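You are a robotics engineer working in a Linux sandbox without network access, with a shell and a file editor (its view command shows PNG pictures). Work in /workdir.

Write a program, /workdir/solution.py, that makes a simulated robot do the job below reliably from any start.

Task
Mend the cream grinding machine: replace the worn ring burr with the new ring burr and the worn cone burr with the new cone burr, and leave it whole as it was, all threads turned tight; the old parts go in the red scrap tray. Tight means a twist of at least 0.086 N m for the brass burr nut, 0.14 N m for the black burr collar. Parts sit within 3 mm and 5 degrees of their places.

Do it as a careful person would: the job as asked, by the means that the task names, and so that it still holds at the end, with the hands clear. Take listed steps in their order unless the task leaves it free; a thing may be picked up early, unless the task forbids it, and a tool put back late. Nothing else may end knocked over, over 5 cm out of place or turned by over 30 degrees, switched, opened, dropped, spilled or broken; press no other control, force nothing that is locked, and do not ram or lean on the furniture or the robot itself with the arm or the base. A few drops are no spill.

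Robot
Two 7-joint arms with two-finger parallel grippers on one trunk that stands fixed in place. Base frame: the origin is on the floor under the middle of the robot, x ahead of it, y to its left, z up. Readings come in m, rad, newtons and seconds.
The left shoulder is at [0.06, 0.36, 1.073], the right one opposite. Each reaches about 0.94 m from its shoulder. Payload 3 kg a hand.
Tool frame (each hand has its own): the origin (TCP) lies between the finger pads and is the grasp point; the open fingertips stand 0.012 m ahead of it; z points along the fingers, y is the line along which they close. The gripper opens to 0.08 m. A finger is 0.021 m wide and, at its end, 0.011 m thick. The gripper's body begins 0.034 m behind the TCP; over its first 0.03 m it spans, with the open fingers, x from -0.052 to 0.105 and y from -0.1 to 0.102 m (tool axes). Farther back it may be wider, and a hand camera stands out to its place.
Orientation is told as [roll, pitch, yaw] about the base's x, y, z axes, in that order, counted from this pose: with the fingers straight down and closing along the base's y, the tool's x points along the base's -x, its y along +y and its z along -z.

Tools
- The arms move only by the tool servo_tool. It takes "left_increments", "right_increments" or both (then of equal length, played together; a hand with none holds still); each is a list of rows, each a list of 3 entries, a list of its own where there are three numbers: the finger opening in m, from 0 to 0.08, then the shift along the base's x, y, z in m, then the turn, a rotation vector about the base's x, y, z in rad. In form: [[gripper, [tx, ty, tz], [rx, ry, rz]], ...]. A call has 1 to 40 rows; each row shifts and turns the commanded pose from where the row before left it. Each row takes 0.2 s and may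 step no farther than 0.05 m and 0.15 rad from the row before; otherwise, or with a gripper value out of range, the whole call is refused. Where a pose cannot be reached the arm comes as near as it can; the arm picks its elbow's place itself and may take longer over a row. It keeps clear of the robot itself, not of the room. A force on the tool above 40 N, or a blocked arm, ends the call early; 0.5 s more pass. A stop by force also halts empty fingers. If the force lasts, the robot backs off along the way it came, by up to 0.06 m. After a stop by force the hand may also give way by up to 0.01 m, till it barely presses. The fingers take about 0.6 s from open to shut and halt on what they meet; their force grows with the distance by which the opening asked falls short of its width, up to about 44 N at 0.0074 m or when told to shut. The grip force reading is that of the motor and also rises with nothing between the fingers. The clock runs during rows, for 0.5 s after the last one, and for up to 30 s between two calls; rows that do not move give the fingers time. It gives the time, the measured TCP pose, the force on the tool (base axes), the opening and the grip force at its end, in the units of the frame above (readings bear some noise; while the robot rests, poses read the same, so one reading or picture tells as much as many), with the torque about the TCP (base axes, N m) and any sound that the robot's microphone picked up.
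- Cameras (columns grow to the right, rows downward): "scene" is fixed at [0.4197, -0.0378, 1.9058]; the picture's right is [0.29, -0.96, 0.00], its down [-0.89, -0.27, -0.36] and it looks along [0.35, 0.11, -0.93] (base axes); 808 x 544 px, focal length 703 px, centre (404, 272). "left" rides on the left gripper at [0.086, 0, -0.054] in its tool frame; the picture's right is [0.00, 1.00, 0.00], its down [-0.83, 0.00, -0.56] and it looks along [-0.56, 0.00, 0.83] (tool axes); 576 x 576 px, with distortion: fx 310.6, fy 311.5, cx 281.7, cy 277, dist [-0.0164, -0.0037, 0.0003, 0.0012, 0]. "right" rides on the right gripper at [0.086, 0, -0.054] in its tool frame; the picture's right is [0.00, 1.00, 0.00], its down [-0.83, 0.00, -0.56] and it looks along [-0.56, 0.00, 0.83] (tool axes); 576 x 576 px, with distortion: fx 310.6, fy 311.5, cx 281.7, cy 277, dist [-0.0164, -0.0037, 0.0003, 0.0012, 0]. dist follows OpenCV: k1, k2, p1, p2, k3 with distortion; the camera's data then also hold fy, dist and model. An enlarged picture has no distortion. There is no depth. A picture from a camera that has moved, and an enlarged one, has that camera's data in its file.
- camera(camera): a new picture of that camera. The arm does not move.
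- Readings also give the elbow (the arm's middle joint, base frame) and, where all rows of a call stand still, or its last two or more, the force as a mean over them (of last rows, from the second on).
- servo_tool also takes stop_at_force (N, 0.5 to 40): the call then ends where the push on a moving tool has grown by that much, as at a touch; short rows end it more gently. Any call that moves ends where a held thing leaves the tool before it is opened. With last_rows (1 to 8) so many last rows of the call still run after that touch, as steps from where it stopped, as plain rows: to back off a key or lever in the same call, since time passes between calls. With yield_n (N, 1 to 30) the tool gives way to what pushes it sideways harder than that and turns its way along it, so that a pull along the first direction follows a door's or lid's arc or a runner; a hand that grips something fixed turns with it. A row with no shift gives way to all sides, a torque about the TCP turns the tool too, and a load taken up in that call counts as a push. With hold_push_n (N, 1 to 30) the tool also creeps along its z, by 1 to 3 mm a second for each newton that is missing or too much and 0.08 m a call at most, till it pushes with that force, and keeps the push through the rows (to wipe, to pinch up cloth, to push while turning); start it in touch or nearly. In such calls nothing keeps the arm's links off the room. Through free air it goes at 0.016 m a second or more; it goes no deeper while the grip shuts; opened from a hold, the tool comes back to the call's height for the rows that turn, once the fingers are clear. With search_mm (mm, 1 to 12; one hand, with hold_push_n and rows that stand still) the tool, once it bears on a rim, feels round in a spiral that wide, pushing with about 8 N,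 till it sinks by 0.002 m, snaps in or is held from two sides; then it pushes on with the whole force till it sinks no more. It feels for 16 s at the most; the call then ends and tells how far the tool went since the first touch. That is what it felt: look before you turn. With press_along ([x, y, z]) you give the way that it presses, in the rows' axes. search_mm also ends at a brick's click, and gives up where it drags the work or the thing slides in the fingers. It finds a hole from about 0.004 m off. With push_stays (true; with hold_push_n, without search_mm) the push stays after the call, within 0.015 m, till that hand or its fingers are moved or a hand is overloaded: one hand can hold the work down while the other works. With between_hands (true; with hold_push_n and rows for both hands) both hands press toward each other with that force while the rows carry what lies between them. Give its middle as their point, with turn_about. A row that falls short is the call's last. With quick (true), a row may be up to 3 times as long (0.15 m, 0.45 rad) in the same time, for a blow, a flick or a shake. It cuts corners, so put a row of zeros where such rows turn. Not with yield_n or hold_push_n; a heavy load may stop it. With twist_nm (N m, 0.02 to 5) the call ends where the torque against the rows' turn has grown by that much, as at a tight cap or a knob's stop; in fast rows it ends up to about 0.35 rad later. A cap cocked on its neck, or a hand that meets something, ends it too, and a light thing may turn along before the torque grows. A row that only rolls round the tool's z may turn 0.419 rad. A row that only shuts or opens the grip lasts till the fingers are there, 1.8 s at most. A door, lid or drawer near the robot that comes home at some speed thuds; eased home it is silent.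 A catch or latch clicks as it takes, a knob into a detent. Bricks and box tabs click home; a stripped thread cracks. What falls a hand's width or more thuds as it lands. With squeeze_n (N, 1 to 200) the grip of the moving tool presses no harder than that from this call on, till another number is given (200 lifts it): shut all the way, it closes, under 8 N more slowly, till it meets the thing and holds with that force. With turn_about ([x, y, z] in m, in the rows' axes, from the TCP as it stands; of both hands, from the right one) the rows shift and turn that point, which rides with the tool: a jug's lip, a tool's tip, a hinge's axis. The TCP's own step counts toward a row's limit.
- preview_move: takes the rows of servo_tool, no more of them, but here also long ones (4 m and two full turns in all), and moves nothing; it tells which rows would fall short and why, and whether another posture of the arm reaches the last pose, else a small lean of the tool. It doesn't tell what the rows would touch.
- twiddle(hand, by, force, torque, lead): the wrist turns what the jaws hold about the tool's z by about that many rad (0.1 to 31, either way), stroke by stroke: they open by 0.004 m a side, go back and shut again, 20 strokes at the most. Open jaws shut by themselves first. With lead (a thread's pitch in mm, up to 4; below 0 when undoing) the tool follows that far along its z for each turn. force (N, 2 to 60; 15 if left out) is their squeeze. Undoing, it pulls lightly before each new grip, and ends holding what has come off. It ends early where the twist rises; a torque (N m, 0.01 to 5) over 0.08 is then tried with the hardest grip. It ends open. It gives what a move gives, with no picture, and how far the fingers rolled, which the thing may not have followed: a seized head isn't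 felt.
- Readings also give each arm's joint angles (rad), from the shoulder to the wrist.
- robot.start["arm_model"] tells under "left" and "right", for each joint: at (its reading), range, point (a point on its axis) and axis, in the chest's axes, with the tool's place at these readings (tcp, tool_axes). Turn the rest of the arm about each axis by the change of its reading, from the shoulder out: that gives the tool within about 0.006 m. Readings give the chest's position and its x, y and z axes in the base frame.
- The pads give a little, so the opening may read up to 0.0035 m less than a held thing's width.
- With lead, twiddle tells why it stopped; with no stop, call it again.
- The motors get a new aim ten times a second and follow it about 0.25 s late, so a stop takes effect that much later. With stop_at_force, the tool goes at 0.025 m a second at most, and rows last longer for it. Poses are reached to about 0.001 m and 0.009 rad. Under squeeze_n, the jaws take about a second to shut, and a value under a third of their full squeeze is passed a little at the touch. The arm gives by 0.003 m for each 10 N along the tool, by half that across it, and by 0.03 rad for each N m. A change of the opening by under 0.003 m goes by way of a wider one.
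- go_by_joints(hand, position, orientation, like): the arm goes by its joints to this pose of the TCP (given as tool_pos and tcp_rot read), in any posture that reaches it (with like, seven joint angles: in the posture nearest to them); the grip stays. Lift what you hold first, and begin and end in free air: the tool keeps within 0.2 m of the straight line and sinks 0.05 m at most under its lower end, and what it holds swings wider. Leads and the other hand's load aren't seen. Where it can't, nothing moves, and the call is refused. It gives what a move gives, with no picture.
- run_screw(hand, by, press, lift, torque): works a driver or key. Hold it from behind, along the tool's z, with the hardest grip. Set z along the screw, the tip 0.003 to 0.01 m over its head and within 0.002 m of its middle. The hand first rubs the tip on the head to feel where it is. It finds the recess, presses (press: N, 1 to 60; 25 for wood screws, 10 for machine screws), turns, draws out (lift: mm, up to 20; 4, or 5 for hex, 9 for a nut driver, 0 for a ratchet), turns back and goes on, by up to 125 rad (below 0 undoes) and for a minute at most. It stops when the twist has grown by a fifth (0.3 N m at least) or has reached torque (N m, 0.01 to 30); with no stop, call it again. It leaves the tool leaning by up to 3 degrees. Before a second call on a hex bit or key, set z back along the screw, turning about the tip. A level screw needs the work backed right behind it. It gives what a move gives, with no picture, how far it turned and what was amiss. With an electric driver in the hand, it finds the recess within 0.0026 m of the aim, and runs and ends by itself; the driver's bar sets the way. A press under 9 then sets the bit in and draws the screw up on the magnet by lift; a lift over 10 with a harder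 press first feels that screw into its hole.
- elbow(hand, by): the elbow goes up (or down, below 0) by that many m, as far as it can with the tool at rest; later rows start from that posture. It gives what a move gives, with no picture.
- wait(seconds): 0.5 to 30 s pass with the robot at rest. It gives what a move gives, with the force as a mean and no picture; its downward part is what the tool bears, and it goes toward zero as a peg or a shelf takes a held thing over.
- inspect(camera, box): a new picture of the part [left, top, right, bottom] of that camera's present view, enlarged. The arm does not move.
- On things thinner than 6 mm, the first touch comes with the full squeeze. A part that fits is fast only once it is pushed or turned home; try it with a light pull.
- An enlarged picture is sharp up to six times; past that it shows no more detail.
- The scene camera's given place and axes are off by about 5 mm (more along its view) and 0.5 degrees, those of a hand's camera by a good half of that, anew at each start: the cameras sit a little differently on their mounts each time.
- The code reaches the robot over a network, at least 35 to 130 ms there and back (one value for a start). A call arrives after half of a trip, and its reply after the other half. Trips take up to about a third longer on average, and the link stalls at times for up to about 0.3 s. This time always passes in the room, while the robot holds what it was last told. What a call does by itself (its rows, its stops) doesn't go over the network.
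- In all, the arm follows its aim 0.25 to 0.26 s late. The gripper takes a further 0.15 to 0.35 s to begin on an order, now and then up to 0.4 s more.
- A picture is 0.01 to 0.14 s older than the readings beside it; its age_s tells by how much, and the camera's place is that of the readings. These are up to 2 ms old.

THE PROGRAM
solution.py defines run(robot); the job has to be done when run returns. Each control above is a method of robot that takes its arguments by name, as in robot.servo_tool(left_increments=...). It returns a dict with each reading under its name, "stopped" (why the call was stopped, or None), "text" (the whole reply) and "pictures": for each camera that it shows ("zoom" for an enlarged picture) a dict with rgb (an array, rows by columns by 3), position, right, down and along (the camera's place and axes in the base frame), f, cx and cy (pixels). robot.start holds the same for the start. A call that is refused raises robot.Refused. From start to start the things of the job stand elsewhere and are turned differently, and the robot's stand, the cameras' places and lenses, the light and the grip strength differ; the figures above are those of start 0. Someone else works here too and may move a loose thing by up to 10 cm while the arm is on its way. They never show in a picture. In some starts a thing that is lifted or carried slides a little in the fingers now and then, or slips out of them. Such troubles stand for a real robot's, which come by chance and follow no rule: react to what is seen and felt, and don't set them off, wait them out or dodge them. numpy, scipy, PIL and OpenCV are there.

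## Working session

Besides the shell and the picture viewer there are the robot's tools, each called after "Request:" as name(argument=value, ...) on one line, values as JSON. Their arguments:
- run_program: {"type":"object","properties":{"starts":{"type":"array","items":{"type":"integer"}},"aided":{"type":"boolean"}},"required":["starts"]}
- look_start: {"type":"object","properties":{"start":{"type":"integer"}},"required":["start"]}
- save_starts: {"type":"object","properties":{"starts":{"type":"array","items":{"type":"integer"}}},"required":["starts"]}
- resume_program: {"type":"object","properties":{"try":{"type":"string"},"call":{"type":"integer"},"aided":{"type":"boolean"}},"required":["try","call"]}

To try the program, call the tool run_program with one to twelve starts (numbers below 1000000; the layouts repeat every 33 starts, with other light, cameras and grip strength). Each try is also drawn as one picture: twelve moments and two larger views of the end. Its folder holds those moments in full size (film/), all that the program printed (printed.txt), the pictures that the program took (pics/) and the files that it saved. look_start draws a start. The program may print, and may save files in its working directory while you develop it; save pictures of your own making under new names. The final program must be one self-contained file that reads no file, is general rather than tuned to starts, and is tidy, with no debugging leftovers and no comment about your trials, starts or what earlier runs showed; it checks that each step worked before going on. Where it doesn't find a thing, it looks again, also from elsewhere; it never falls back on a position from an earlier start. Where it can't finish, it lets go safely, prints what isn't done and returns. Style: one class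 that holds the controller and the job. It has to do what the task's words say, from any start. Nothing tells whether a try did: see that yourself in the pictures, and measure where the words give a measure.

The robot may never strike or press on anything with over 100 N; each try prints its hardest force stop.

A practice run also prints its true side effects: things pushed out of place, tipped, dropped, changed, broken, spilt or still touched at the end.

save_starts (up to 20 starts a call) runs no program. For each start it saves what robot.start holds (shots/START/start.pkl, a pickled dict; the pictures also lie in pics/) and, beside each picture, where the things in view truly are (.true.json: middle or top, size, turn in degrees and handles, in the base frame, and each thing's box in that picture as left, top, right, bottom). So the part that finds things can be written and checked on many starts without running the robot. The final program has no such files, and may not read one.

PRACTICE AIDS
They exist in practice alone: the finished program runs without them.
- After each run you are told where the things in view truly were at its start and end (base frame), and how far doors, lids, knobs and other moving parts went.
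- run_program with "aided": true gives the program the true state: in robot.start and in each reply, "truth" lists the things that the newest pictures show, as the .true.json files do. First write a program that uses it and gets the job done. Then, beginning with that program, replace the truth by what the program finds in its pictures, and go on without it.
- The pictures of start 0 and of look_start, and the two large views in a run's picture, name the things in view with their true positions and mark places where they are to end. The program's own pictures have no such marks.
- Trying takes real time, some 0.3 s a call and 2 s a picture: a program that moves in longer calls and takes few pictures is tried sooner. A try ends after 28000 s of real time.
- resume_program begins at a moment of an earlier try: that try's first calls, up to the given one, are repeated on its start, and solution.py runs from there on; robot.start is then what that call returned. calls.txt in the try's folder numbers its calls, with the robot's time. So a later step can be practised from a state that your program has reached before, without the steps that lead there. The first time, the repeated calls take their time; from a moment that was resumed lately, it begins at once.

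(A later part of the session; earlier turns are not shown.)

```bash
cd /workdir && cat src/20_plan.py
```

```text
    # ------------------------------------------------------------------ room and reach

    def wrist(self, hand, poses):
        """Where the wrist is when it is turned towards the shoulder."""
        along = tool_axes(poses)[..., 2]
        flange = poses[..., :3] - WRIST_BACK * along
        inward = self.shoulder[hand] - flange
        inward -= along * np.sum(inward * along, -1, keepdims=True)
        return flange + WRIST_SIDE * inward / np.linalg.norm(inward, axis=-1, keepdims=True)

    def reach(self, hand, poses):
        """How much arm length is to spare in each pose."""
        return ARM_LENGTH - np.linalg.norm(self.wrist(hand, poses) - self.shoulder[hand], axis=-1)

    def within_reach(self, hand, poses):
        """The poses, drawn towards the shoulder as far as needed."""
        poses = np.array(poses)
        inward = self.shoulder[hand][:2] - poses[..., :2]
        inward /= np.linalg.norm(inward, axis=-1, keepdims=True)
        for _ in range(5):
            poses[..., :2] += inward * np.maximum(0.004 - self.reach(hand, poses), 0)[..., None]
        return poses

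    def fitters(self):
        """The hands that can work straight over the shaft."""
        poses = np.array([[*raised(self.machine, height), 0, 0, 0] for height in (0.13, 0.225)])
        return [hand for hand in HANDS if self.reach(hand, poses).min() > 0.004]

    def turns_of(self, hand, place, count=23):
        return self.azimuth(hand, place) + np.linspace(*YAW_RANGE[hand], count)

    @staticmethod
    def hand_points(poses, opening):
        """Points on the fingers and on the rest of the hand, for each pose."""
        fingers = [(x, side * (opening / 2 + thick * part), z)
                   for z, thick in ((FINGER_TIP, 0.011), (-0.008, 0.017), (-0.022, 0.027))
                   for x in (-0.0105, 0.0, 0.0105) for side in (-1, 1) for part in (0, 1)]
        axes = np.swapaxes(tool_axes(poses), 1, 2)
        return [poses[:, None, :3] + points @ axes for points in (np.array(fingers), HAND_BODY)]

    def load_points(self, hand, poses):
        """Points on the held part, for each pose."""
        points = surface(self.held[hand], *self.in_hand[hand])
        return poses[:, None, :3] + points @ np.swapaxes(tool_axes(poses), 1, 2)

    def lowest(self, hand, poses):
        """The height of the lowest point of the held part and the fingers, for each pose."""
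        fingers = self.hand_points(poses, shape_of(self.held[hand])["width"])[0]
        return np.hstack([self.load_points(hand, poses), fingers])[..., 2].min(1)

    def ground(self, points):
        """The height of the table, the board, the tray's floor or the machine at each point."""
        level = np.full(np.shape(points)[:-1], self.machine[2])
        if self.board is not None:
            level[~within(points, self.board, self.board_yaw, BOARD_HALF)] -= BOARD_THICKNESS
        if self.tray is not None:
            level[within(points, self.tray, self.tray_yaw, TRAY_HALF)] = self.tray[2] + TRAY_FLOOR
        for middle, halves, yaw, _, top in self.machine_boxes()[1::-1]:
            level[within(points, middle, yaw, halves)] = top
        return level

    def machine_boxes(self):
        return [(self.machine + turned(self.machine_yaw) @ ((a + b) / 2, (c + d) / 2, 0),
                 ((b - a) / 2, (d - c) / 2), self.machine_yaw, 0, self.machine[2] + top)
                for a, b, c, d, top in MACHINE_BOXES]

    def obstacles(self, without=()):
        """Upright rounded boxes: middle, half sizes, yaw, rounding and top."""
        found = self.machine_boxes()
        found += [(self.machine, (0, 0), 0, radius, self.machine[2] + top)
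                  for radius, top in ((0.028, 0.122), (0.004, 0.149))]
        parts = {name: (raised(self.machine, shape_of(name)["seat"]), UP) for name in self.fitted}
        parts.update({name: (foot, UP) for name, foot in self.perched.items()}, **self.loose)
        for name, (foot, axis) in parts.items():
            if name not in without:
                shape = shape_of(name)
                found += [(end, (0, 0), 0, shape["radius"], end[2] + shape["radius"] * np.hypot(*axis[:2]))
                          for end in (foot, foot + axis * shape["height"])]
        if self.tray is not None:
            for k, side in itertools.product((0, 1), (-1, 1)):
                halves, offset = np.array(TRAY_HALF), np.zeros(3)
                offset[k], halves[k] = side * (halves[k] - 0.002), 0.002
                found.append((self.tray + turned(self.tray_yaw) @ offset, halves, self.tray_yaw, 0,
                              self.tray[2] + TRAY_HEIGHT))
        found += [(point, (0, 0), 0, 0.035, point[2]) for point in self.blocked]
        middle = self.machine if self.board is None else self.board
        behind_board = middle + turned(self.board_yaw) @ (0.7, 0, 0)
        return found + [(behind_board, (0.5, 2.0), self.board_yaw, 0, self.machine[2] + 0.26)]

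    @staticmethod
    def distance(points, obstacles):
        """Signed distance from each point to the nearest obstacle."""
        nearest = np.full(points.shape[:-1], np.inf)
        for middle, halves, yaw, rounding, top in obstacles:
            outside = np.abs((points - middle) @ turned(yaw))[..., :2] - halves
            flat = np.hypot(*np.moveaxis(np.maximum(outside, 0), -1, 0)) - rounding \
                + np.minimum(outside.max(-1), 0)
            above = points[..., 2] - top
            nearest = np.minimum(nearest, np.hypot(np.maximum(flat, 0), np.maximum(above, 0))
                                 + np.minimum(np.maximum(flat, above), 0))
        return nearest

    def room(self, hand, poses, opening, target=None, laden=False):
        """The least gap between the arm (with its load) and the things round it, for each pose.

        The hand may touch the target."""
        poses = np.atleast_2d(poses)
        fingers, body = self.hand_points(poses, opening)
        others = self.obstacles(without=(target,))
        footing = self.ground(self.loose[target][0]) if target in self.loose else 0.0
        higher = [obstacle for obstacle in others if obstacle[-1] > footing + 0.001]
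        gaps = [self.distance(fingers, higher).min(1), self.distance(body, others).min(1),
                body[..., 2].min(1) - self.machine[2]]
        wrist = self.wrist(hand, poses)[:, None]
        elbow = self.shoulder[hand] + (wrist - self.shoulder[hand]) * 0.4 + 0.04 * UP
        hinge = np.cross(elbow - wrist, tool_axes(poses)[:, None, :, 2])
        hinge /= np.linalg.norm(hinge, axis=-1, keepdims=True)
        forearm = np.hstack([wrist + (elbow - wrist) * np.linspace(0, 0.6, 5)[:, None] + hinge * side
                             for side in (-0.07, 0.0, 0.07)])
        gaps.append(np.minimum(self.distance(forearm, others), forearm[..., 2] - self.machine[2]).min(1) - 0.06)
        if laden:
            gaps.append(self.distance(self.load_points(hand, poses), others).min(1))
        return np.min(gaps, 0)

    def poses_at(self, hand, name, foot, tilts=UPRIGHT):
        """Poses in which the hand holds a part that stands at this foot."""
        shape = shape_of(name)
        poses = np.array([[*raised(foot, shape["grip"]), *tilt, yaw]
                          for tilt in tilts for yaw in self.turns_of(hand, foot)])
        poses[:, 2] += 0.007 * np.abs(np.sin(poses[:, 4]))
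        tips = self.hand_points(poses, shape["width"] + 0.02)[0][..., 2].min(1)
        return raised(poses, np.maximum(foot[2] + 0.002 - tips, 0))

    def placing_poses(self, hand, spot, tilts):
        """Poses in which the held part is down on this spot."""
        poses = np.array([[0, 0, 0, *tilt, yaw] for tilt in tilts for yaw in self.turns_of(hand, spot)])
        poses[:, :3] = spot - np.c_[self.load_points(hand, poses)[..., :2].mean(1), self.lowest(hand, poses)]
        return poses

    def handiest(self, hand, poses, opening, target=None, laden=False, cost=None):
        """The best of the poses: (merit, pose), or None if none will do."""
        if cost is None:
            cost = np.abs(poses[:, 3:5]) @ (0.05, 0.03) + 0.004 * poses[:, 3:5].any(1)
        for failed in self.failed_poses[hand]:
            cost = cost + 0.02 * (np.linalg.norm((poses - failed) / np.repeat([0.012, 0.4], 3), axis=1) < 1)
        spare = np.minimum(self.reach(hand, poses), self.reach(hand, raised(poses, 0.06)))
        poses, cost, spare = (each[spare > 0.004] for each in (poses, cost, spare))
        if not len(poses):
            return None
        room = self.room(hand, poses, opening, target, laden)
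        merit = np.minimum(room, 0.018) + 0.3 * np.minimum(spare, 0.015) - cost \
            - 0.0006 * np.abs(poses[:, 5] - self.azimuth(hand, poses))
        merit[room < 0.003] = -np.inf
        best = np.argmax(merit)
        return (merit[best], poses[best]) if np.isfinite(merit[best]) else None

    def pick_pose(self, hand, name):
        """How the hand can best get at a loose part: (merit, pose), or None."""
        shape = shape_of(name)
        foot, axis = self.loose[name]
        opening = shape["width"] + 0.02
        if lean_of(axis) > 0.1:
            return self.righting_pose(hand, name)
        for tilts in (UPRIGHT, PITCHED, LEANING):
            option = self.handiest(hand, self.poses_at(hand, name, foot, tilts), opening, name)
            if option and option[0] > (0.009 if tilts is UPRIGHT else 0.0):
                break
        return option

    def righting_pose(self, hand, name):
        """How to grip a part that is not upright, so that a turn about the closing line rights it."""
        shape = shape_of(name)
        foot, axis = self.loose[name]
        opening = shape["width"] + 0.02
        yaws = self.turns_of(hand, foot)
        if lean_of(axis) < 3.0:
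            across = np.arctan2(axis[1], axis[0]) + np.pi * np.arange(-3, 4)
            yaws = across[(yaws[0] < across) & (across < yaws[-1])]
        pitches = np.r_[np.clip((lean_of(axis), -lean_of(axis)), -0.8, 0.8), np.linspace(-0.8, 0.8, 17)]
        shifts = np.array([0.0, -0.2, 0.2]) * shape["height"]
        shifts, pitches, yaws = np.array(list(itertools.product(shifts, pitches, yaws))).T
        poses = np.c_[foot + np.outer(shape["grip"] - 0.006 + shifts, axis), 0 * yaws, pitches, yaws]
        along = tool_axes(poses)[..., 2]
        behind = np.sum((poses[:, None, :3] - surface(name, foot, axis)) * along[:, None], -1).max(1)
        back = np.maximum(behind - PALM - 0.002, 0)
        poses[:, :3] -= (back + 0.006)[:, None] * along
        tips = self.hand_points(poses, opening)[0]
        lift = np.maximum(np.max(self.ground(tips) + 0.002 - tips[..., 2], 1), 0)
        poses[:, 2] += lift
        lean = askew(axis @ tool_axes(poses))
        remains = np.abs(lean + np.clip(-lean, *LOW_PITCH_RANGE))
        cost = 0.012 * np.abs(lean) + 0.004 * (np.abs(lean) > 0.01) + 0.03 * remains \
            + lift + 2 * back + 0.5 * np.abs(shifts)
        return self.handiest(hand, poses, opening, name, cost=cost)

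    def wall_pose(self, hand, name):
        """How the hand best pinches the near wall of a hollow part: (least gap, pose), or None."""
        shape = shape_of(name)
        foot, axis = self.loose[name]
        if "bore" not in shape or lean_of(axis) > 0.1:
            return None
        turns = self.poses_at(hand, name, foot, lattice((0.5, 0.5), 0.16))[:, 3:]
        for step in (0.1, 0.05, 0.025, 0.012, 0.006):
            poses = np.c_[0 * turns, turns]
            closing, along = np.moveaxis(tool_axes(poses), -1, 0)[1:]
            closing = closing * np.sign(closing @ (self.shoulder[hand] - foot))[:, None]
            poses[:, :3] = raised(foot, shape["height"] - 0.006) - FINGER_TIP * along \
                + WALL_OPENING / 2 * closing + (shape["bore"] - 0.007) * closing * (1, 1, 0)
            gaps = np.min([self.reach(hand, poses), self.room(hand, poses, WALL_OPENING, name),
                           self.hand_points(poses, WALL_OPENING)[0][..., 2].min(1) - foot[2]], 0)
            best = np.argsort(0.001 * np.abs(turns[:, :2]).sum(1) - np.minimum(gaps, 0.01))[:10]
            turns = (turns[best, None] + lattice((1, 1, 1), 1) * step).reshape(-1, 3)
        gap, pose = gaps[best[0]], poses[best[0]]
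        return (gap, pose) if gap > 0 and self.drag_way(hand, name, pose) is not None else None

    def drag_way(self, hand, name, pose):
        """The shift by which the hand, from this pose, takes a part out into the open."""
        foot = self.loose[name][0]
        spots, merit = self.spot_merits(name, [hand])
        others = self.obstacles(without=(name,))
        for k in np.argsort(np.linalg.norm(spots - foot, axis=1) - 2 * merit):
            shifts = np.linspace(0, 1, 12)[:, None] * (spots[k] - foot)
            poses = pose + np.c_[shifts, 0 * shifts]
            gaps = np.array([self.distance(foot + shifts + 0.005 * UP, others) - shape_of(name)["radius"],
                             self.reach(hand, poses), self.room(hand, poses, WALL_OPENING, name)])
            if np.all(gaps >= np.minimum(gaps[:, :1], 0.005) - 0.0002):
                return shifts[-1]
        return None

    def righting_pitches(self, hand):
        """Pitches of the tool at which the held part can be set down, the best first."""
        lean = askew(self.in_hand[hand][1])
        if abs(lean) < 0.1:
            return [0.0, -0.15, 0.15]
        return np.clip(-lean, *LOW_PITCH_RANGE) + np.sign(lean) * np.array([0.0, 0.15, 0.3, 0.5])

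    def bare_board(self, name, gap):
        """Places on the board at which a part stands this far from all else."""
        radius = shape_of(name)["radius"]
        halves = np.array(BOARD_HALF) - radius - 0.01
        spots = self.board + lattice((*halves, 0.0), 0.012) @ turned(self.board_yaw).T
        spots = spots[~within(spots, self.tray, self.tray_yaw, TRAY_HALF)]
        gaps = self.distance(raised(spots, 0.005), self.obstacles(without=(name,))) - radius
        return spots[gaps > gap], gaps[gaps > gap]

    def spot_merits(self, name, takers):
        """Places to set a part down at, and how well each keeps it out of the way."""
        shape = shape_of(name)
        spots, gaps = self.bare_board(name, 0.012)
        merit = np.minimum(gaps, 0.075) - 0.1 * np.linalg.norm(spots - self.machine, axis=1)
        for other, (foot, _) in self.loose.items():
            if other == name or (self.in_tray(other) and name != "hopper"):
                continue
            wanted = 0.17 if "hopper" in (name, other) else 0.1
            merit -= 0.5 * np.maximum(wanted - np.linalg.norm(spots - foot, axis=1), 0)
            options = [option for option in (self.pick_pose(h, other) for h in HANDS) if option]
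            if options and not self.in_tray(other):
                pose = max(options, key=lambda option: option[0])[1]
                points = np.hstack(self.hand_points(pose[None], 0.08))[0]
                points = points[points[:, 2] < self.machine[2] + shape["height"] + 0.01]
                near = np.linalg.norm(spots[:, None, :2] - points[:, :2], axis=2).min(1, initial=1)
                merit[near < shape["radius"] + 0.015] -= 0.1
        tcp = np.c_[raised(spots, shape["grip"]), np.zeros((len(spots), 3))]
        spare = {hand: self.reach(hand, tcp) for hand in HANDS}
        if len(self.fitters()) == 1 and name in OLD_BUILD and name in NEW_BUILD:
            merit -= np.maximum(np.minimum(*spare.values()) + 0.04, 0)  # where burrs change hands
        merit[np.max([spare[hand] for hand in takers], 0) < 0.012] -= 1.0
        return spots, merit

    def free_spot(self, hand, name, takers):
        """The pose in which to set the held part down so that one of the takers can fetch it."""
        shape = shape_of(name)
        opening = shape["width"] + 0.02
        spots, merit = self.spot_merits(name, takers)
        options = []
        for rank, pitch in enumerate(self.righting_pitches(hand)):
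            found = 0
            for k in np.argsort(-merit):
                poses = self.placing_poses(hand, spots[k], [(0.0, pitch)])
                here = self.handiest(hand, poses, opening, cost=np.zeros(len(poses)))
                if here is None:
                    continue
                later = [self.handiest(h, self.poses_at(h, name, spots[k]), opening)
                         for h in takers]
                later = max([option[0] for option in later if option], default=-0.25)
                options.append((merit[k] + 2 * (here[0] + later) - 0.1 * (rank > 0), here[1]))
                found += 1 if later > -0.25 else 0.1
                if found >= 12:
                    break
            if options and max(option[0] for option in options) > -0.1:
                break
        return max(options, key=lambda option: option[0])[1] if options else None

    def tray_pose(self, hand, name):
        """The pose in which to set a worn part into the tray, or None if there is none."""
        shape = shape_of(name)
        opening = shape["width"] + 0.012
        first = not any(self.in_tray(other) for other in self.loose)
        options = []
        for spot in lattice((0.019, 0.037, 0.0), 0.009):
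            foot = raised(self.tray + turned(self.tray_yaw) @ spot, TRAY_FLOOR)
            option = self.handiest(hand, self.placing_poses(hand, foot, SLIGHT), opening, laden=True)
            if option:
                options.append((option[0] + first * abs(spot[1]), option[1]))
        return max(options, key=lambda option: option[0])[1] if options else None

    def in_tray(self, name):
        if name not in self.loose:
            return False
        foot, axis = self.loose[name]
        middle = foot + axis * shape_of(name)["height"] / 2
        return within(middle, self.tray, self.tray_yaw, np.array(TRAY_HALF) - 0.012)

    def go(self, hand, goal, target=None):
        """Rise as high as needed, cross over and sink to the goal. False if that was cut short."""
        other = HANDS[hand == "left"]
        if np.linalg.norm(self.aim[other][:3] - self.rest[other][:3]) > 0.02 \
                and goal is not self.rest[hand]:
            self.go(other, self.rest[other])
        start, load = self.aim[hand], self.held[hand]
        share = np.linspace(0, 1, 25)[:, None]
        margin = headroom(load) if load else 0.018
        opening = max(self.opening[hand], self.now[hand + "_width"])
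        at_ends = self.room(hand, np.array([start, goal]), opening, target, bool(load))
        for level in np.arange(min(start[2], goal[2]), self.machine[2] + 0.45, 0.01):
            ends = np.array([start, goal])
            ends[:, 2] = np.maximum(ends[:, 2], level)
            ends = self.within_reach(hand, ends)
            line = ends[0] + share * (ends[1] - ends[0])
            way = self.within_reach(hand, line)
            progress = share[:, 0] * np.linalg.norm((ends[1] - ends[0]) * [1, 1, 0, 0.1, 0.1, 0.1])
            needed = np.minimum(at_ends[0] + 0.3 * progress, at_ends[1] + 0.3 * progress[::-1])
            needed = np.minimum(needed - 0.001, margin)
            if np.all(self.room(hand, way, opening, target, bool(load)) >= needed):
                break
        way = ends if np.allclose(way, line, atol=0.001) else way[::2]
        if load is None:
            return self.travel(hand, [*way, goal], speed=0.22, settle=2) is None
        stop = self.travel(hand, way, speed=0.15, settle=0) or self.travel(hand, goal, 0.06, settle=2)
        return stop is None and self.holds(hand, load)
```

```bash
cd /workdir && cat src/30_see.py
```

```text
    # ------------------------------------------------------------------ seeing

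    def view(self, camera, reply):
        """The picture in a reply. A hand's camera is placed by the reading of that hand."""
        self.now.update(reply)
        picture = dict(reply["pictures"].get("zoom") or reply["pictures"][camera])
        if camera in HANDS:
            picture["position"] = self.lens_at(camera, self.measured(camera))["eye"]
        return dict(prepared(picture, *self.mount_error[camera]), camera=camera)

    def picture(self, camera):
        return self.view(camera, self.robot.camera(camera=camera))

    def lens_at(self, hand, pose):
        """The hand's camera as it stands in this pose."""
        place, axes = self.mount[hand]
        return dict(self.lens[hand], eye=pose[:3] + tool_axes(pose) @ place,
                    axes=axes @ tool_axes(pose).T)

    def close_up(self, camera, middle, radius):
        """An enlarged picture of a ball round a point, or of what lies nearest to it."""
        lens = self.lens_at(camera, self.measured(camera)) if camera in HANDS else self.lens[camera]
        rows, columns = lens["rgb"].shape[:2]
        pixel = project(lens, middle)
        half = np.clip(lens["f"] * radius / abs((middle - lens["eye"]) @ lens["axes"][2]), 48, 270)
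        x, y = np.clip([pixel.real, pixel.imag], half, [columns - half, rows - half])
        box = [int(edge) for edge in (x - half, y - half, x + half, y + half)]
        return self.view(camera, self.robot.inspect(camera=camera, box=box))

    def view_pose(self, hand, point, distance, pitch, yaw, aside=0.0):
        """The pose in which the camera has the point ahead of it, or this angle aside."""
        pose = np.array([0, 0, 0, 0, pitch, yaw], float)
        lens = self.lens_at(hand, pose)
        pose[:3] = point - lens["eye"] - distance * np.array([np.sin(aside), 0, np.cos(aside)]) @ lens["axes"]
        return pose

    def in_sight(self, eye, point, without=()):
        """Whether nothing stands between the eye and a point."""
        way = point + (eye - point) * np.linspace(0, 0.6, 40)[:, None]
        return self.distance(way, self.obstacles(without)[:-1]).min() > 0

    def look_over(self, hand, point, distance):
        """Take the hand to where it has a free view of the point. False if it can't."""
        poses = np.array([self.view_pose(hand, point, distance, pitch, self.azimuth(hand, point) + yaw)
                          for yaw in (0, -0.9, 0.9, -1.7, 1.7, sum(YAW_RANGE[hand]) * 2)
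                          for pitch in (0.3, 0.0, 0.55)])
        fit = (self.reach(hand, poses) > 0.005) & (self.room(hand, poses, 0.08) > 0.03)
        for pose in poses[fit]:
            if self.in_sight(self.lens_at(hand, pose)["eye"], raised(point, 0.03)):
                self.opening[hand] = 0.08
                return self.go(hand, pose)
        return False

    def find_machine(self):
        """Get a first idea of where the machine stands."""
        stack = stack_of(("collar", "hopper"))
        for attempt, level in enumerate((0.75, 0.75, 0.72, 0.78)):
            sightings = [(*sweep(self.picture(camera), stack, np.array([0.72, 0, level]), (0.25, 0.45)),
                          camera) for camera in self.lens]
            for _, foot, camera in sorted(sightings, key=lambda sighting: -sighting[0]):
                view = self.close_up(camera, raised(foot, 0.16), 0.09)
                foot, _, seen = locate(view, stack, foot, UP, (0.005, 0.008, 0.001))
                if seen > 0.6:
                    self.machine = foot
                    return
            for hand, side in zip(HANDS, (1, -1)):
                pose = [0.5, side * (0.22 + 0.04 * attempt), 1.2, 0, 0, -side * 0.25 * (attempt + 1)]
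                self.travel(hand, np.array(pose), settle=2)
        raise RuntimeError("the machine is nowhere to be seen")

    def calibration_poses(self, hand, point, count):
        """Poses from which a look at the point tells most about the camera's mount."""
        poses = np.array([self.view_pose(hand, point, *view) for view in itertools.product(
            (0.17, 0.25), (-0.3, 0.0, 0.4), self.azimuth(hand, point) + np.linspace(-1.8, 1.8, 7),
            (-0.3, 0.0, 0.3))])
        poses = poses[(self.reach(hand, poses) > 0.01) & (self.room(hand, poses, 0.08) > 0.025)]
        gains = []
        for pose in poses:
            lens = self.lens_at(hand, pose)
            seen = lens["axes"] @ (point - lens["eye"])
            slope = np.hstack([lens["axes"], np.eye(3), 2 * np.cross(np.eye(3), seen)])
            slope *= np.array([[1.0], [1.0], [0.15]]) / seen[2]
            gains.append(slope.T @ slope)
        known, chosen = np.eye(9) * 0.02, []
        for _ in range(count):
            k = int(np.argmin([np.trace(np.linalg.inv(known + gain)) for gain in gains]))
            known, gains[k] = known + gains[k], 0 * gains[k]
            chosen.append(poses[k])
        return chosen

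    def calibrate(self, hand):
        """Look at the hopper from many sides. Puts the camera right; gives the machine's foot."""
        stack = stack_of(("collar", "hopper"))
        foot, sightings = self.machine, []
        poses = self.calibration_poses(hand, raised(foot, 0.18), 10)
        overview = self.view_pose(hand, raised(foot, 0.17), 0.3, 0.0, self.azimuth(hand, foot))
        for pose in [overview, *sorted(poses[:6], key=lambda pose: pose[5]), *poses[6:]]:
            if pose is not overview:
                pose[:3] += foot - self.machine
            self.go(hand, self.within_reach(hand, pose))
            doubt = 0.005 if sightings else 0.01
            view = self.close_up(hand, raised(foot, 0.17), 0.06 + 2.5 * doubt)
            found, _, seen = locate(view, stack, foot, UP, (doubt, doubt, 0.0001))
            if seen > 0.6:
                foot, _, _ = locate(view, stack, found, UP, (0.003, 0.003, 0.0001))
                sightings.append((view, raised(foot, 0.17)))
            if len(sightings) == 7:
                middle, *self.mount_error[hand] = mount_error(sightings)
                return raised(middle, -0.17)
        raise RuntimeError(f"the {hand} camera does not make out the machine")

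    def look_round(self, yaws):
        """See from both sides which of these ways the machine faces. Gives the pictures."""
        views = []
        for hand, side in (("right", -1), ("left", 1)):
            pose = self.view_pose(hand, self.machine + [0.02, 0.17 * side, 0], 0.4, 0.3, 0.0)
            self.go(hand, self.within_reach(hand, pose))
            views.append(self.picture(hand))
        body = np.vstack([rectangle(0.049, 0.049, 0.111), rectangle(0.07, 0.0525, 0.012, -0.018)])
        _, yaw, seen = fit_flat(views, body, self.machine, (0, 0), yaws)
        if seen > 0.35:
            self.machine_yaw = yaw
        return views

    def survey(self):
        """Find the machine, the board, the tray and the new burrs."""
        self.find_machine()
        feet = []
        for hand in HANDS:
            feet.append(self.calibrate(hand))
            self.machine = np.mean(feet, 0)
        if not self.fitters():
            raise RuntimeError("the machine is out of reach")
        views = self.look_round(np.radians(range(-180, 180, 4)))
        self.board, self.board_yaw, seen = fit_flat(
            views, rectangle(*BOARD_HALF, 0.0), self.machine, (0.08, 0.12),
            self.machine_yaw + np.linspace(-0.1, 0.1, 9))
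        if seen < 0.5:
            raise RuntimeError("the board cannot be made out")
        for view in views:
            pixels = project(view, self.board + lattice((0.12, 0.3, 0.0), 0.01) @ turned(self.board_yaw).T)
            colours = sample(view["rgb"], pixels[in_picture(view, pixels)])[0]
            self.board_tint[view["camera"]] = np.median(tint(colours), 0)
        if not any(self.spot_tray(view) for view in views):
            self.take_stock()
        for name in ("new ring", "new cone"):
            self.search(name)

    def take_stock(self):
        """See anew where the machine, the tray and the loose parts are."""
        self.place_machine(self.fitters()[-1], thorough=True)
        if not any(self.spot_tray(self.picture(hand)) for hand in self.viewpoints(self.tray)):
            raise RuntimeError("the scrap tray is nowhere to be seen")
        for name, (foot, _) in list(self.loose.items()):
            self.search(name, foot)

    def spot_tray(self, view):
        """Look for the red tray in a picture. True if it is there."""
        red = (tint(view["rgb"]) - self.board_tint[view["camera"]])[..., 1] > 0.45
        _, _, sizes, middles = cv2.connectedComponentsWithStats(red.astype(np.uint8))
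        for k in 1 + np.argsort(-sizes[1:, cv2.CC_STAT_AREA])[:2]:
            guess = raised(on_level(view, complex(*middles[k]), self.machine[2] + 0.015), -0.015)
            rim = rectangle(*np.array(TRAY_HALF) - 0.0015, TRAY_HEIGHT)
            middle, yaw, seen = fit_flat([view], rim, guess, (0.03, 0.03), np.radians(range(-90, 90, 4)))
            if seen > 0.45:
                self.tray, self.tray_yaw = middle, yaw
                return True
        return False

    def likeness(self, view, name):
        """For each pixel, how like the part's its colour is."""
        mean, spread = TINTS[name.split()[0]]
        apart = (tint(view["rgb"]) - self.board_tint[view["camera"]] - mean) / spread
        return np.exp(-0.5 * np.sum(apart ** 2, -1)).astype(np.float32)

    def has_colour(self, view, name, foot, axis):
        """Whether the picture has the part's colour where it would show the part."""
        mask = covered(view, surface(name, foot, axis))
        return mask.any() and self.likeness(view, name)[mask].mean() > 0.08

    def look_at(self, hand, name, foot, axis, doubt):
        """Look closely for a loose part near this place. True if it is there."""
        shape, piece = shape_of(name), [(kind_of(name), 0.0)]
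        middle = foot + axis * shape["height"] / 2
        view = self.close_up(hand, middle, np.hypot(shape["radius"], shape["height"] / 2) + 3 * doubt)
        found = locate(view, piece, foot, axis, (doubt, 0.002, 0.05))
        expected = np.linalg.norm(found[0] - foot) < 0.003 and name in self.loose
        if found[2] < 0.8 and self.has_colour(view, name, foot, axis):
            other = locate_any_way_up(view, kind_of(name), middle, doubt)
            if other[2] > max(found[2] + 0.08, 0.65) and self.has_colour(view, name, *other[:2]):
                found = other
        if kind_of(name) == "ring" and found[1] @ axis < 0:
            found = (found[0] + found[1] * shape["height"], -found[1], found[2])
        foot, axis, seen = found
        if seen < (0.45 if expected else 0.65) or not self.has_colour(view, name, foot, axis):
            return False
        level = resting(name, np.r_[foot[:2], self.ground(foot)], axis)
        if abs(axis[2]) > 0.995 and abs(foot[2] - level[0][2]) < 0.005:
            foot, axis = locate(view, piece, *level, (0.002, 0.0005, 0.001))[0], level[1]
        self.loose[name] = (foot, axis)
        return True

    def spot_part(self, hand, name):
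        """Look for a loose part anywhere in the hand's view. True if it is there."""
        shape = shape_of(name)
        view = self.picture(hand)
        halves = np.array(BOARD_HALF) + (0.12, 0.2)
        spots = self.board + lattice((*halves, 0.0), 0.002) @ turned(self.board_yaw).T
        spots[:, 2] = self.ground(spots)
        pixels = project(view, raised(spots, shape["height"] / 2)).reshape(2 * int(halves[0] / 0.002) + 1, -1)
        others = self.obstacles(without=(name,))
        ranked = []
        for k, score in blobs(sample(self.likeness(view, name), pixels), shape["radius"] / 0.002)[:25]:
            middle = raised(spots[k], shape["height"] / 2)
            if self.distance(middle, others) > 0.004 and self.in_sight(view["eye"], middle, (name,)) \
                    and all(np.linalg.norm(middle - place) > 0.04 for place in self.dead_ends):
                marks = placed_outline(view, [(kind_of(name), 0.0)], spots[k], UP)
                shifts = lattice((0.009, 0.009, 0.0), 0.0015)
                fit = match(view, marks, shifts, 1.2)
                ranked.append((score + fit.max(), spots[k] + 0.5 * shifts[np.argmax(fit)]))
        ranked.sort(key=lambda pair: -pair[0])
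        return any(self.look_at(hand, name, foot, UP, 0.006) for _, foot in ranked[:3])

    def viewpoints(self, near=None):
        """Take a hand to one good view after another, and give that hand each time."""
        looks = [] if near is None else [(near, 0.3)]
        looks += [(self.board + turned(self.board_yaw) @ (x, y, 0), distance) for x, y, distance in (
            (0, 0.17, 0.38), (0, -0.17, 0.38), (0.1, 0, 0.3), (-0.14, 0, 0.3), (0.08, 0.1, 0.26),
            (-0.05, 0.1, 0.26), (0, -0.1, 0.26), (0, 0.36, 0.32), (0, -0.36, 0.32))]
        for point, distance in looks:
            for hand in sorted(HANDS, key=lambda h: np.linalg.norm(self.shoulder[h] - point)):
                if self.look_over(hand, point, distance):
                    yield hand
                    break

    def search(self, name, near=None):
        """Look everywhere for a part, first where it was last."""
        last = self.loose.pop(name, None)
        for hand in self.viewpoints(near):
            if (last and self.look_at(hand, name, *last, 0.004)) or self.spot_part(hand, name):
                return
            last = None
        raise RuntimeError(f"the {name} is nowhere to be seen within reach")

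    def look_at_machine(self, hand, name, doubt=0.0015, aside=0.0):
        """A close picture of the machine's top, from over a part that is or may be on it."""
        shape = shape_of(name)
        top = shape["seat"] + shape["height"]
        pose = np.r_[raised(self.machine, max(top, 0.15) + 0.035 + 4 * doubt), 0, 0,
                     self.azimuth(hand, self.machine) + aside]
        self.set_fingers(hand, 0.08)
        self.go(hand, self.within_reach(hand, pose))
        half = (max(top, 0.165) - 0.112) / 2
        return self.close_up(hand, raised(self.machine, 0.112 + half), half + 0.02 + 3 * doubt)

    def place_machine(self, hand, thorough=False):
        """Measure the machine's place anew, and which way it faces if it has moved."""
        pieces = stack_of(self.fitted[3:]) or BARE_MACHINE + stack_of(self.fitted)
        before = self.machine
        for doubt, aside in ((0.0015, 0.0), (0.005, 0.8), (0.035, -0.8), (0.0015, 0.4)):
            view = self.look_at_machine(hand, (self.fitted or ["cone"])[-1], doubt, aside)
            foot, _, seen = locate(view, pieces, self.machine, UP, (doubt, 0.0003, 0.0001))
            if seen > 0.6:
                self.machine = np.r_[foot[:2], self.machine[2]]
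                if doubt < 0.01:
                    break
        else:
            print("the machine is hard to make out")
        if thorough or np.linalg.norm(self.machine - before) > 0.002:
            self.look_round(self.machine_yaw + np.radians(range(-48, 49, 4)))

    def find_on_machine(self, hand, name, secured=False):
        """Look whether a part is on the machine. If it is home and was secured, it is fitted."""
        shape, piece = shape_of(name), [(kind_of(name), 0.0)]
        view = self.look_at_machine(hand, name)
        home = raised(self.machine, shape["seat"])
        sightings = []
        for lift in np.arange(0, shape["clear"] - shape["seat"], 0.008):
            below = [(kind, seat - shape["seat"] - lift)
                     for kind, seat in BARE_MACHINE + stack_of(self.fitted)]
            found = locate(view, piece, raised(home, lift), UP,
                           (0.002, 0.003, 0.09) if lift else (0.001, 0.002, 0.04), below)
            if found[0][2] > home[2] - 0.003 \
                    and (found[2] > 0.8 or self.has_colour(view, name, *found[:2])):
                sightings.append(found)
                if found[2] > 0.8:
                    break
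        foot, axis, seen = max(sightings, key=lambda found: found[2], default=(home, UP, 0.0))
        self.perched.pop(name, None)
        if seen < 0.58:
            return self.look_at(hand, name, raised(self.machine, 0.115), UP, 0.018)
        if secured and np.linalg.norm(foot - home) < 0.002 and lean_of(axis) < 0.06:
            self.fitted.append(name)
        else:
            self.perched[name] = foot
        return True

    def look_in_hand(self, hand):
        """Measure how the held part sits in the fingers. Gives its foot and its axis."""
        shape, piece = shape_of(self.held[hand]), [(kind_of(self.held[hand]), 0.0)]
        pose = self.measured(hand)
        axes = tool_axes(pose)
        foot, axis = pose[:3] + axes @ self.in_hand[hand][0], axes @ self.in_hand[hand][1]
        middle = foot + axis * shape["height"] / 2
        size = np.hypot(shape["radius"], shape["height"] / 2)
        view = self.close_up(hand, raised(middle, -0.1 * shape["height"]), 1.2 * size + 0.008)
        found = locate(view, piece, foot, axis, (0.002, 0.003, 0.05))
        for slid in np.array([0.0, 0.15, 0.3, 0.45]) * shape["height"]:
            if found[2] < 0.78:
                other = locate(view, piece, raised(foot, -slid), axis, (0.003, 0.003, 0.13))
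                found = max(found, other, key=lambda each: each[2])
        if found[2] > 0.55:
            foot, axis, _ = found
            self.in_hand[hand] = ((foot - pose[:3]) @ axes, axis @ axes)
        return foot, axis
```

```bash
cd /workdir && cat src/40_job.py; cat src/90_dev.py
```

```text
    # ------------------------------------------------------------------ threads

    def roll(self, hand, angle, pitch, rate=0.35, **options):
        """Turn about the shaft (anticlockwise above 0) and follow the thread."""
        goal = self.aim[hand] + [0, 0, pitch * angle / (2 * np.pi), 0, 0, angle]
        return self.travel(hand, goal, turn=rate, **options)

    def regrip(self, hand, name, yaw, squeeze=30):
        """Let go of a threaded part, turn the hand back and grip again."""
        self.release(hand)
        self.roll(hand, yaw - self.aim[hand][5], 0.0, rate=0.41)
        self.trim(hand, np.r_[self.machine[:2], self.measured(hand)[2], 0, 0, yaw], 0.0007)
        return self.grip(hand, name, squeeze)

    def comes_free(self, hand, pull=5.0):
        """Pull lightly. True if the part follows; otherwise the hand is back where it was."""
        before = self.aim[hand]
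        if not self.feel(hand, 0.006, force=pull, speed=0.008) and self.force(hand)[2] > -4.0:
            return True
        self.travel(hand, before, speed=0.02)
        return False

    def unscrew(self, hand, name, tight):
        """Undo the gripped part. True once it is off its thread and still held."""
        shape = shape_of(name)
        low, high = self.turns_of(hand, self.machine, 2)
        if not tight and self.comes_free(hand, 9.0):
            return True
        self.roll(hand, 0.7 if tight else 0.3, shape["pitch"], rate=0.1, settle=0)
        for _ in range(2 * shape["turns"] + 3):
            jammed = self.roll(hand, high - self.aim[hand][5], shape["pitch"], twist_nm=0.3)
            if not self.holds(hand, name):
                return False
            if self.comes_free(hand, 9.0 if jammed else 5.0):
                return True
            if not self.regrip(hand, name, low):
                return False
        return False

    def screw_down(self, hand, name):
        """Run the gripped part, which rests on its thread, down and tighten it."""
        shape = shape_of(name)
        low, high = self.turns_of(hand, self.machine, 2)
        self.travel(hand, raised(self.aim[hand], -0.001), speed=0.005)
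        for stroke in range(2 * shape["turns"] + 3):
            stop = self.roll(hand, low - self.aim[hand][5], shape["pitch"], rate=0.3,
                             twist_nm=0.6 * shape["twists"][-1])
            if stroke == 0 and self.comes_free(hand):
                return False
            if not self.regrip(hand, name, high, 200 if stop else 30):
                return False
            if stop and self.tighten(hand, name):
                return True
        return False

    def tighten(self, hand, name):
        """Turn on slowly, as far as the pads allow. True if fresh grips meet the least twist at once."""
        shape = shape_of(name)
        start = self.aim[hand][5]
        wanted, least = shape["twists"]
        for twist, angle in ((wanted, 0.8), (least, 0.25)) * 2:
            stop = self.roll(hand, -angle, shape["pitch"], rate=0.03, twist_nm=twist)
            self.regrip(hand, name, start, 200)
            if twist == least and "torque" not in (stop or ""):
                return False
        print(f"the {name} holds against a twist of {least} N m or more")
        return True

    # ------------------------------------------------------------------ handling the parts

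    def take(self, hand, name, foot, axis):
        """Note that the hand has a part; the pads have centred it."""
        pose = self.measured(hand)
        foot, axis = np.array([foot - pose[:3], axis]) @ tool_axes(pose) * (1, 0, 1)
        self.held[hand], self.in_hand[hand] = name, (foot, axis / np.linalg.norm(axis))
        self.loose.pop(name, None)
        self.perched.pop(name, None)
        if name == "hopper":
            self.hopper_yaw -= pose[5]

    def feel_down(self, hand, name, pose):
        """From over a part, feel down to this pose. True if nothing was in the way."""
        shape = shape_of(name)
        free = self.home_in(hand, np.r_[pose[:2], self.aim[hand][2], pose[3:]], 0.001)
        for height in (shape["height"] - shape["grip"] + FINGER_TIP + 0.006, 0.0):
            free = free and not self.feel(hand, pose[2] + height - self.measured(hand)[2], 4.0, 0.025) \
                and self.trim(hand, raised(pose, height), 0.0008)
        if not free:
            self.failed_poses[hand].append(pose)
            self.blocked.append(raised(self.aim[hand][:3], -FINGER_TIP))
        return free

    def back_up(self, hand):
        self.travel(hand, self.within_reach(hand, raised(self.aim[hand], 0.06)), 0.06, settle=2)

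    def close_on(self, hand, name, pose, squeeze=30):
        """From over a part, feel down to this pose and grip. True if the fingers have it."""
        opening = min(shape_of(name)["width"] + 0.02, 0.08)
        self.opening[hand] = opening
        if self.feel_down(hand, name, pose):
            if self.grip(hand, name, squeeze):
                return True
            self.set_fingers(hand, opening)
        self.back_up(hand)
        return False

    def lift_off(self, hand, name):
        """Take the topmost part off the machine, so that it hangs in the hand above it."""
        shape = shape_of(name)
        threaded = "pitch" in shape
        tight = name in self.fitted
        if tight:
            self.place_machine(hand)
            self.fitted.remove(name)
            self.perched[name] = raised(self.machine, shape["seat"])
        yaw = self.turns_of(hand, self.machine, 2)[0] if threaded else self.azimuth(hand, self.machine)
        pose = np.r_[raised(self.perched[name], shape["grip"]), 0, 0, yaw]
        self.set_fingers(hand, shape["width"] + 0.02)
        if not self.go(hand, self.within_reach(hand, raised(pose, 0.05))) \
                or not self.close_on(hand, name, pose, 200 if threaded else 30):
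            return
        top = self.machine[2] + shape["clear"] + shape["grip"] + 0.012
        if (threaded and not self.unscrew(hand, name, tight)) \
                or self.feel(hand, top - self.aim[hand][2], force=12.0, speed=0.025):
            self.set_fingers(hand, shape["width"] + 0.02)
            self.feel(hand, top - self.aim[hand][2], force=12.0, speed=0.025)
            return
        self.take(hand, name, raised(self.measured(hand)[:3], -shape["grip"]), UP)

    def approach(self, hand, name, plan, opening):
        """Go over a loose part and look at it again. Gives the planned pose, or None."""
        self.set_fingers(hand, max(opening, 0.05))
        for _ in range(3):
            option = plan(hand, name)
            foot, axis = self.loose[name]
            if option is None or not self.go(hand, raised(option[1], 0.06)) \
                    or not self.look_at(hand, name, foot, axis, 0.004):
                return None
            moved, tilted = np.array(self.loose[name]) - (foot, axis)
            pose = option[1] + np.r_[moved, 0, 0, 0]
            if np.linalg.norm(moved) < 0.005 and np.linalg.norm(tilted) < 0.1 \
                    and min(self.room(hand, pose, opening, name)[0], self.reach(hand, pose)) > 0:
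                return pose
        return None

    def pick(self, hand, name):
        """Pick a loose part up, unless it is no longer where it was."""
        pose = self.approach(hand, name, self.pick_pose, shape_of(name)["width"] + 0.02)
        if pose is not None and self.close_on(hand, name, pose):
            self.take(hand, name, *self.loose[name])
            self.travel(hand, raised(self.aim[hand], 0.03), speed=0.06)

    def drag(self, hand, name):
        """Take a hollow part that no hand gets round by its wall, and out into the open."""
        pose = self.approach(hand, name, self.wall_pose, WALL_OPENING)
        shift = None if pose is None else self.drag_way(hand, name, pose)
        if shift is None:
            return
        self.set_fingers(hand, WALL_OPENING)
        if self.feel_down(hand, name, pose):
            self.set_fingers(hand, 0.0, squeeze_n=10)
            goal = self.aim[hand] + np.r_[shift, 0, 0, 0]
            self.travel(hand, [raised(self.aim[hand], 0.003), raised(goal, 0.003), goal], 0.025,
                        stop_at_force=8.0)
            self.set_fingers(hand, WALL_OPENING + 0.004)
            shift = (self.measured(hand) - pose)[:3] * (1, 1, 0)
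            self.loose[name] = (self.loose[name][0] + shift, UP)
        self.back_up(hand)

    def set_down(self, hand, name, pose):
        """Lower the held part in this pose till it stands, and let go. True if it came to that."""
        spot = self.load_points(hand, pose[None])[0].mean(0)
        spot[2] = self.ground(spot)

        def height():
            return self.lowest(hand, self.measured(hand)[None])[0] - spot[2]

        if not self.go(hand, raised(pose, 0.04)):
            return False
        self.look_in_hand(hand)
        shift = spot - self.load_points(hand, self.measured(hand)[None])[0].mean(0)
        self.travel(hand, self.within_reach(hand, self.aim[hand] + np.r_[shift[:2], 0, 0, 0, 0]), 0.06)
        self.feel(hand, -height() - 0.012, speed=0.015)
        if self.holds(hand, name) and height() > 0.005:
            self.look_in_hand(hand)
        if not self.holds(hand, name):
            return False
        if height() > 0.008:
            print(f"something is in the way of the {name}")
            self.blocked.append(raised(self.aim[hand][:3], -FINGER_TIP))
            self.back_up(hand)
            return False
        self.loose[name] = resting(name, spot, tool_axes(self.aim[hand]) @ self.in_hand[hand][1])
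        self.release(hand)
        self.back_up(hand)
        return True

    def fit(self, hand, name):
        """Put the held part on the machine. It stays in the hand if it will not go on."""
        shape = shape_of(name)
        threaded = "pitch" in shape
        pose = np.r_[raised(self.machine, shape["clear"] + shape["grip"]), 0, 0,
                     self.azimuth(hand, self.machine)]
        if abs(askew(self.in_hand[hand][1])) > 0.1 \
                or not self.go(hand, self.within_reach(hand, raised(pose, headroom(name)))) \
                or lean_of(self.look_in_hand(hand)[1]) > 0.07:
            return
        yaws = self.turns_of(hand, self.machine, 100)
        if threaded:
            pose[5] = yaws[-1]
        elif name == "hopper":
            pose[5] = yaws[np.argmax(np.cos(yaws + self.hopper_yaw))]
        self.roll(hand, pose[5] - self.aim[hand][5], 0.0, rate=0.25)
        pose[:3] = raised(self.machine, shape["clear"]) - tool_axes(pose) @ self.in_hand[hand][0]
        self.home_in(hand, raised(pose, 0.002), 0.0004)
        home = pose[2] - shape["clear"] + shape["seat"] + shape.get("pitch", 0) * shape.get("turns", 0)
        for attempt in range(4):
            self.feel(hand, home - 0.008 - self.aim[hand][2], force=5.0)
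            if self.holds(hand, name) and self.measured(hand)[2] > home + 0.002:
                home = self.measured(hand)[2] - self.look_in_hand(hand)[0][2] \
                    + self.machine[2] + shape["seat"] + shape.get("pitch", 0) * shape.get("turns", 0)
            short = self.measured(hand)[2] - home
            if not self.holds(hand, name) or short < 0.002 or attempt == 3:
                break
            self.feel_round(hand, 3)
        if self.holds(hand, name) and short > 0.003:
            self.feel(hand, pose[2] + 0.015 - self.aim[hand][2], force=15.0, speed=0.025)
            if self.holds(hand, name) and self.measured(hand)[2] > pose[2]:
                return
        secured = not threaded or (self.holds(hand, name) and self.screw_down(hand, name))
        self.release(hand)
        self.back_up(hand)
        self.find_on_machine(hand, name, secured)

    def where(self, name):
        if name in self.fitted:
            return "machine"
        if name in self.perched:
            return "shaft"
        if name not in self.loose:
            return None
        if self.loose[name][0][2] > self.machine[2] + 0.09:
            return "housing"
        return "tray" if self.in_tray(name) else "board"

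    def find(self, hand, name):
        """After an attempt to move a part, see where it is now."""
        if self.where(name) in ("board", "tray") \
                and self.look_at(hand, name, *self.loose[name], 0.004):
            return
        near = self.loose.pop(name)[0] if name in self.loose else self.measured(hand)[:3]
        if np.hypot(*(near - self.machine)[:2]) > 0.07 or not self.find_on_machine(hand, name):
            self.search(name, np.r_[near[:2], self.ground(near)])

    def fetch(self, name, goal, takers):
        """Try to get a part into a hand, if possible that of a taker. Gives the hand."""
        if self.where(name) in ("machine", "shaft"):
            hand = self.fitters()[-1]
            self.lift_off(hand, name)
            return hand
        for plan, act in ((self.pick_pose, self.pick), (self.wall_pose, self.drag)):
            options = {hand: plan(hand, name) for hand in HANDS}
            merits = {hand: option[0] + 0.01 * (hand in takers)
                      - 0.02 * abs(option[1][1] - self.shoulder[hand][1])
                      for hand, option in options.items() if option}
            if merits:
                hand = max(merits, key=merits.get)
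                if goal == "machine" and hand in takers:
                    self.place_machine(hand)
                act(hand, name)
                return hand
        print(f"neither hand can get at the {name} where it seems to be")
        self.dead_ends.append(self.loose.pop(name)[0])
        return takers[0]

    def put_down(self, hand, takers, scrap=False):
        """Set the held part into the tray if it is scrap and can be, or else on the board."""
        name = self.held[hand]
        for _ in range(4):
            if not self.holds(hand, name):
                print(f"the {name} slipped out of the {hand} hand")
                self.release(hand)
                return
            pose = self.tray_pose(hand, name) if scrap else None
            pose = self.free_spot(hand, name, takers) if pose is None else pose
            if pose is not None and self.set_down(hand, name, pose):
                return
        raise RuntimeError(f"there is no room to set the {name} down")

    def bring(self, name, goal):
        """Get a part to the "board", the "tray" or the "machine", whatever happens on the way."""
        takers = ["right"] if goal == "tray" else self.fitters()
        for _ in range(10):
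            if self.where(name) == goal:
                return
            hand = self.fetch(name, goal, takers)
            if self.held[hand] and goal == "machine" and hand in takers:
                self.fit(hand, name)
                if self.where(name):
                    continue
            if self.held[hand]:
                self.put_down(hand, takers, goal == "tray" and hand in takers)
            surprised, self.blocked = bool(self.blocked), []
            self.find(hand, name)
            if surprised:
                self.take_stock()
        if self.where(name) != goal:
            raise RuntimeError(f"the {name} did not get to the {goal}")

    def undone(self):
        goals = {"worn ring": "tray", "worn cone": "tray", **dict.fromkeys(NEW_BUILD, "machine")}
        return {name: goal for name, goal in goals.items() if self.where(name) != goal}

    def mend(self):
        self.survey()
        for name in reversed(OLD_BUILD):
            self.bring(name, "tray" if name.startswith("worn") else "board")
        for name in NEW_BUILD:
            self.bring(name, "machine")
        self.take_stock()
        for name, goal in self.undone().items():
            self.bring(name, goal)

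    def withdraw(self, hand):
        """Let go safely of what the hand may hold, and take it clear of the work."""
        try:
            if self.held[hand]:
                self.put_down(hand, [hand])
        except RuntimeError:
            self.feel(hand, self.machine[2] - self.aim[hand][2], speed=0.02)
        if self.opening[hand] == 0:
            self.release(hand)
            self.back_up(hand)
        if not self.go(hand, self.rest[hand]):
            self.back_up(hand)
            self.go(hand, self.rest[hand])

    def run(self):
        try:
            self.mend()
        except (RuntimeError, self.robot.Refused) as trouble:
            print("stopped:", trouble)
        if self.machine is not None:
            for hand in sorted(HANDS, key=lambda hand: self.held[hand] is None):
                self.withdraw(hand)
        missing = [f"the {name} to the {goal}" for name, goal in self.undone().items()]
        print("not done: " + ", ".join(missing) if missing else "the machine is mended")


import base64, pickle, json, sys, traceback, builtins, time


class Spy:
    """Development only: logs every call."""
    def __init__(self, robot):
        self.r, self.start, self.Refused, self.job, self.n, self.pics = robot, robot.start, robot.Refused, None, 0, 0
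        self.log = open("log.txt", "w")
        self.cpu = time.process_time()

    def say(self, *a):
        self.log.write(" ".join(str(x) for x in a) + "\n")
        self.log.flush()

    def __getattr__(self, method):
        def call(**k):
            spent = time.process_time() - self.cpu
            r = getattr(self.r, method)(**k)
            self.cpu = time.process_time()
            self.n += 1
            job = self.job
            frames = [f for f in traceback.extract_stack()[:-1] if f.name not in ("run", "<module>", "servo", "travel", "<genexpr>", "<listcomp>", "wrapped")]
            names = [f.name for f in frames]
            where = ">".join(names[names.index("bring") + 1:] if "bring" in names else names[-3:])
            cpu = f" cpu{spent:.1f}" if spent > 1.5 else ""
            if r.get("pictures"):
                job.now.update(r)
                for cam, p in r["pictures"].items():
                    h = k.get("camera")
                    meta = {a: (b.tolist() if hasattr(b, "tolist") else b) for a, b in p.items() if a != "rgb"}
                    rec = dict(k=self.pics, call=self.n, tag=where, hand=h, kind=cam, meta=meta, truth=r.get("truth"),
                               pose=job.measured(h).tolist() if h != "scene" else None, width=job.now.get(str(h) + "_width"),
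                               build=list(job.fitted), held=dict(job.held), mount=np.array(job.mount_error[h]).tolist(),
                               machine=None if job.machine is None else job.machine.tolist(), tint=job.board_tint[h].tolist() if h in job.board_tint else None)
                    state = {a: b for a, b in job.__dict__.items() if a not in ("robot", "now", "lens") and not callable(b)}
                    state["lens"] = {c: dict(v, rgb=v["rgb"].shape, edges={}) for c, v in job.lens.items()}
                    rec["state"] = base64.b64encode(pickle.dumps(state)).decode()
                    with open("index.jsonl", "a") as f:
                        f.write(json.dumps(rec) + "\n")
                    self.pics += 1
                    self.truth = r.get("truth") or []
                    self.say(f"  #{self.n} PIC {self.pics - 1} {h} {cam} {where}{cpu}")
            elif method == "servo_tool":
                h = "left" if "left_increments" in k else "right"
                rows = k[h + "_increments"]
                goal = job.aim[h][:3] + np.sum([x[1] for x in rows], 0)
                opts = {a: b for a, b in k.items() if "increments" not in a}
                extra = [l for l in r["text"].split("\n") if not l.startswith(("time", "left_", "right_", "chest", "left joints", "right joints", "stops so far"))]
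                err = np.round((np.array(r[h + "_tool_pos"]) - goal) * 1000, 1).tolist()
                self.say(f"  #{self.n} {r['time']} {where} {h[0]} n{len(rows)} p{r[h + '_tool_pos']} e{err} r{r[h + '_tcp_rot']} F{r.get(h + '_mean force') or r[h + '_ft_force']} T{r[h + '_torque'][2]} E{np.round(r[h + '_elbow'], 2).tolist()} w{r[h + '_width']} g{r[h + '_grasp_force']} {opts or ''} {' | '.join(e[:260] for e in extra)}{cpu}")
            return r
        return call


STATE = None


def run(robot):
    global print, locate, fit_flat
    spy = Spy(robot)
    if STATE is None:
        job = BurrChange(spy)
    else:
        job = object.__new__(BurrChange)
        job.__dict__.update(pickle.loads(base64.b64decode(STATE)), robot=spy, now=dict(robot.start))
        for v in job.lens.values():
            v["rgb"] = np.zeros(v["rgb"], np.uint8)
    spy.job = job
    np.set_printoptions(precision=4, suppress=True, linewidth=200)

    def print(*a):
        builtins.print(*a)
        spy.say("SAY", *a)
    plain = locate

    def locate(view, pieces, foot, axis, spread, hiding=()):
        found = plain(view, pieces, foot, axis, spread, hiding)
        if sys._getframe(1).f_code.co_name != "<listcomp>" and not (sys._getframe(1).f_code.co_name == "locate_any_way_up" and spread[1] == 0.003):
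            true = [(t["name"], t["centre"], t["foot_top_z"][0], t["tilt"]) for t in getattr(spy, "truth", []) if "foot_top_z" in t and pieces[-1][0] in t["name"] and "lid" not in t["name"] and np.hypot(*(t["centre"][:2] - found[0][:2])) < 0.05]
            spy.say("      locate", [p[0] for p in pieces], spread, "foot", found[0], "moved", np.round((found[0] - foot) * 1000, 1), "lean", round(np.degrees(lean_of(found[1])), 1), "seen", round(found[2], 2), true or "")
        return found

    flat = fit_flat

    def fit_flat(*a):
        found = flat(*a)
        spy.say("      fit_flat", found[0], np.round(found[1:], 3))
        return found

    def trace(name):
        inner = getattr(job, name)

        def wrapped(*a, **k):
            if name in ("bring", "fit", "pick", "drag", "lift_off", "search", "set_down"):
                spy.say("BEGIN", name, *a)
            out = inner(*a, **k)
            if name not in ("bring", "fit", "pick", "drag", "lift_off", "set_down"):
                spy.say("    ->", name, [x for x in a if isinstance(x, str)], out, *([job.machine, job.machine_yaw, job.board, job.board_yaw, job.tray, job.tray_yaw, job.loose, job.mount_error] if name == "survey" else [round(job.machine_yaw, 3)] if name == "place_machine" else []))
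            return out
        setattr(job, name, wrapped)
    for name in "bring fit pick drag lift_off search set_down look_at spot_part spot_tray has_colour find_on_machine survey calibrate place_machine".split():
        trace(name)
    try:
        job.run()
    except Exception:
        print(traceback.format_exc())
```

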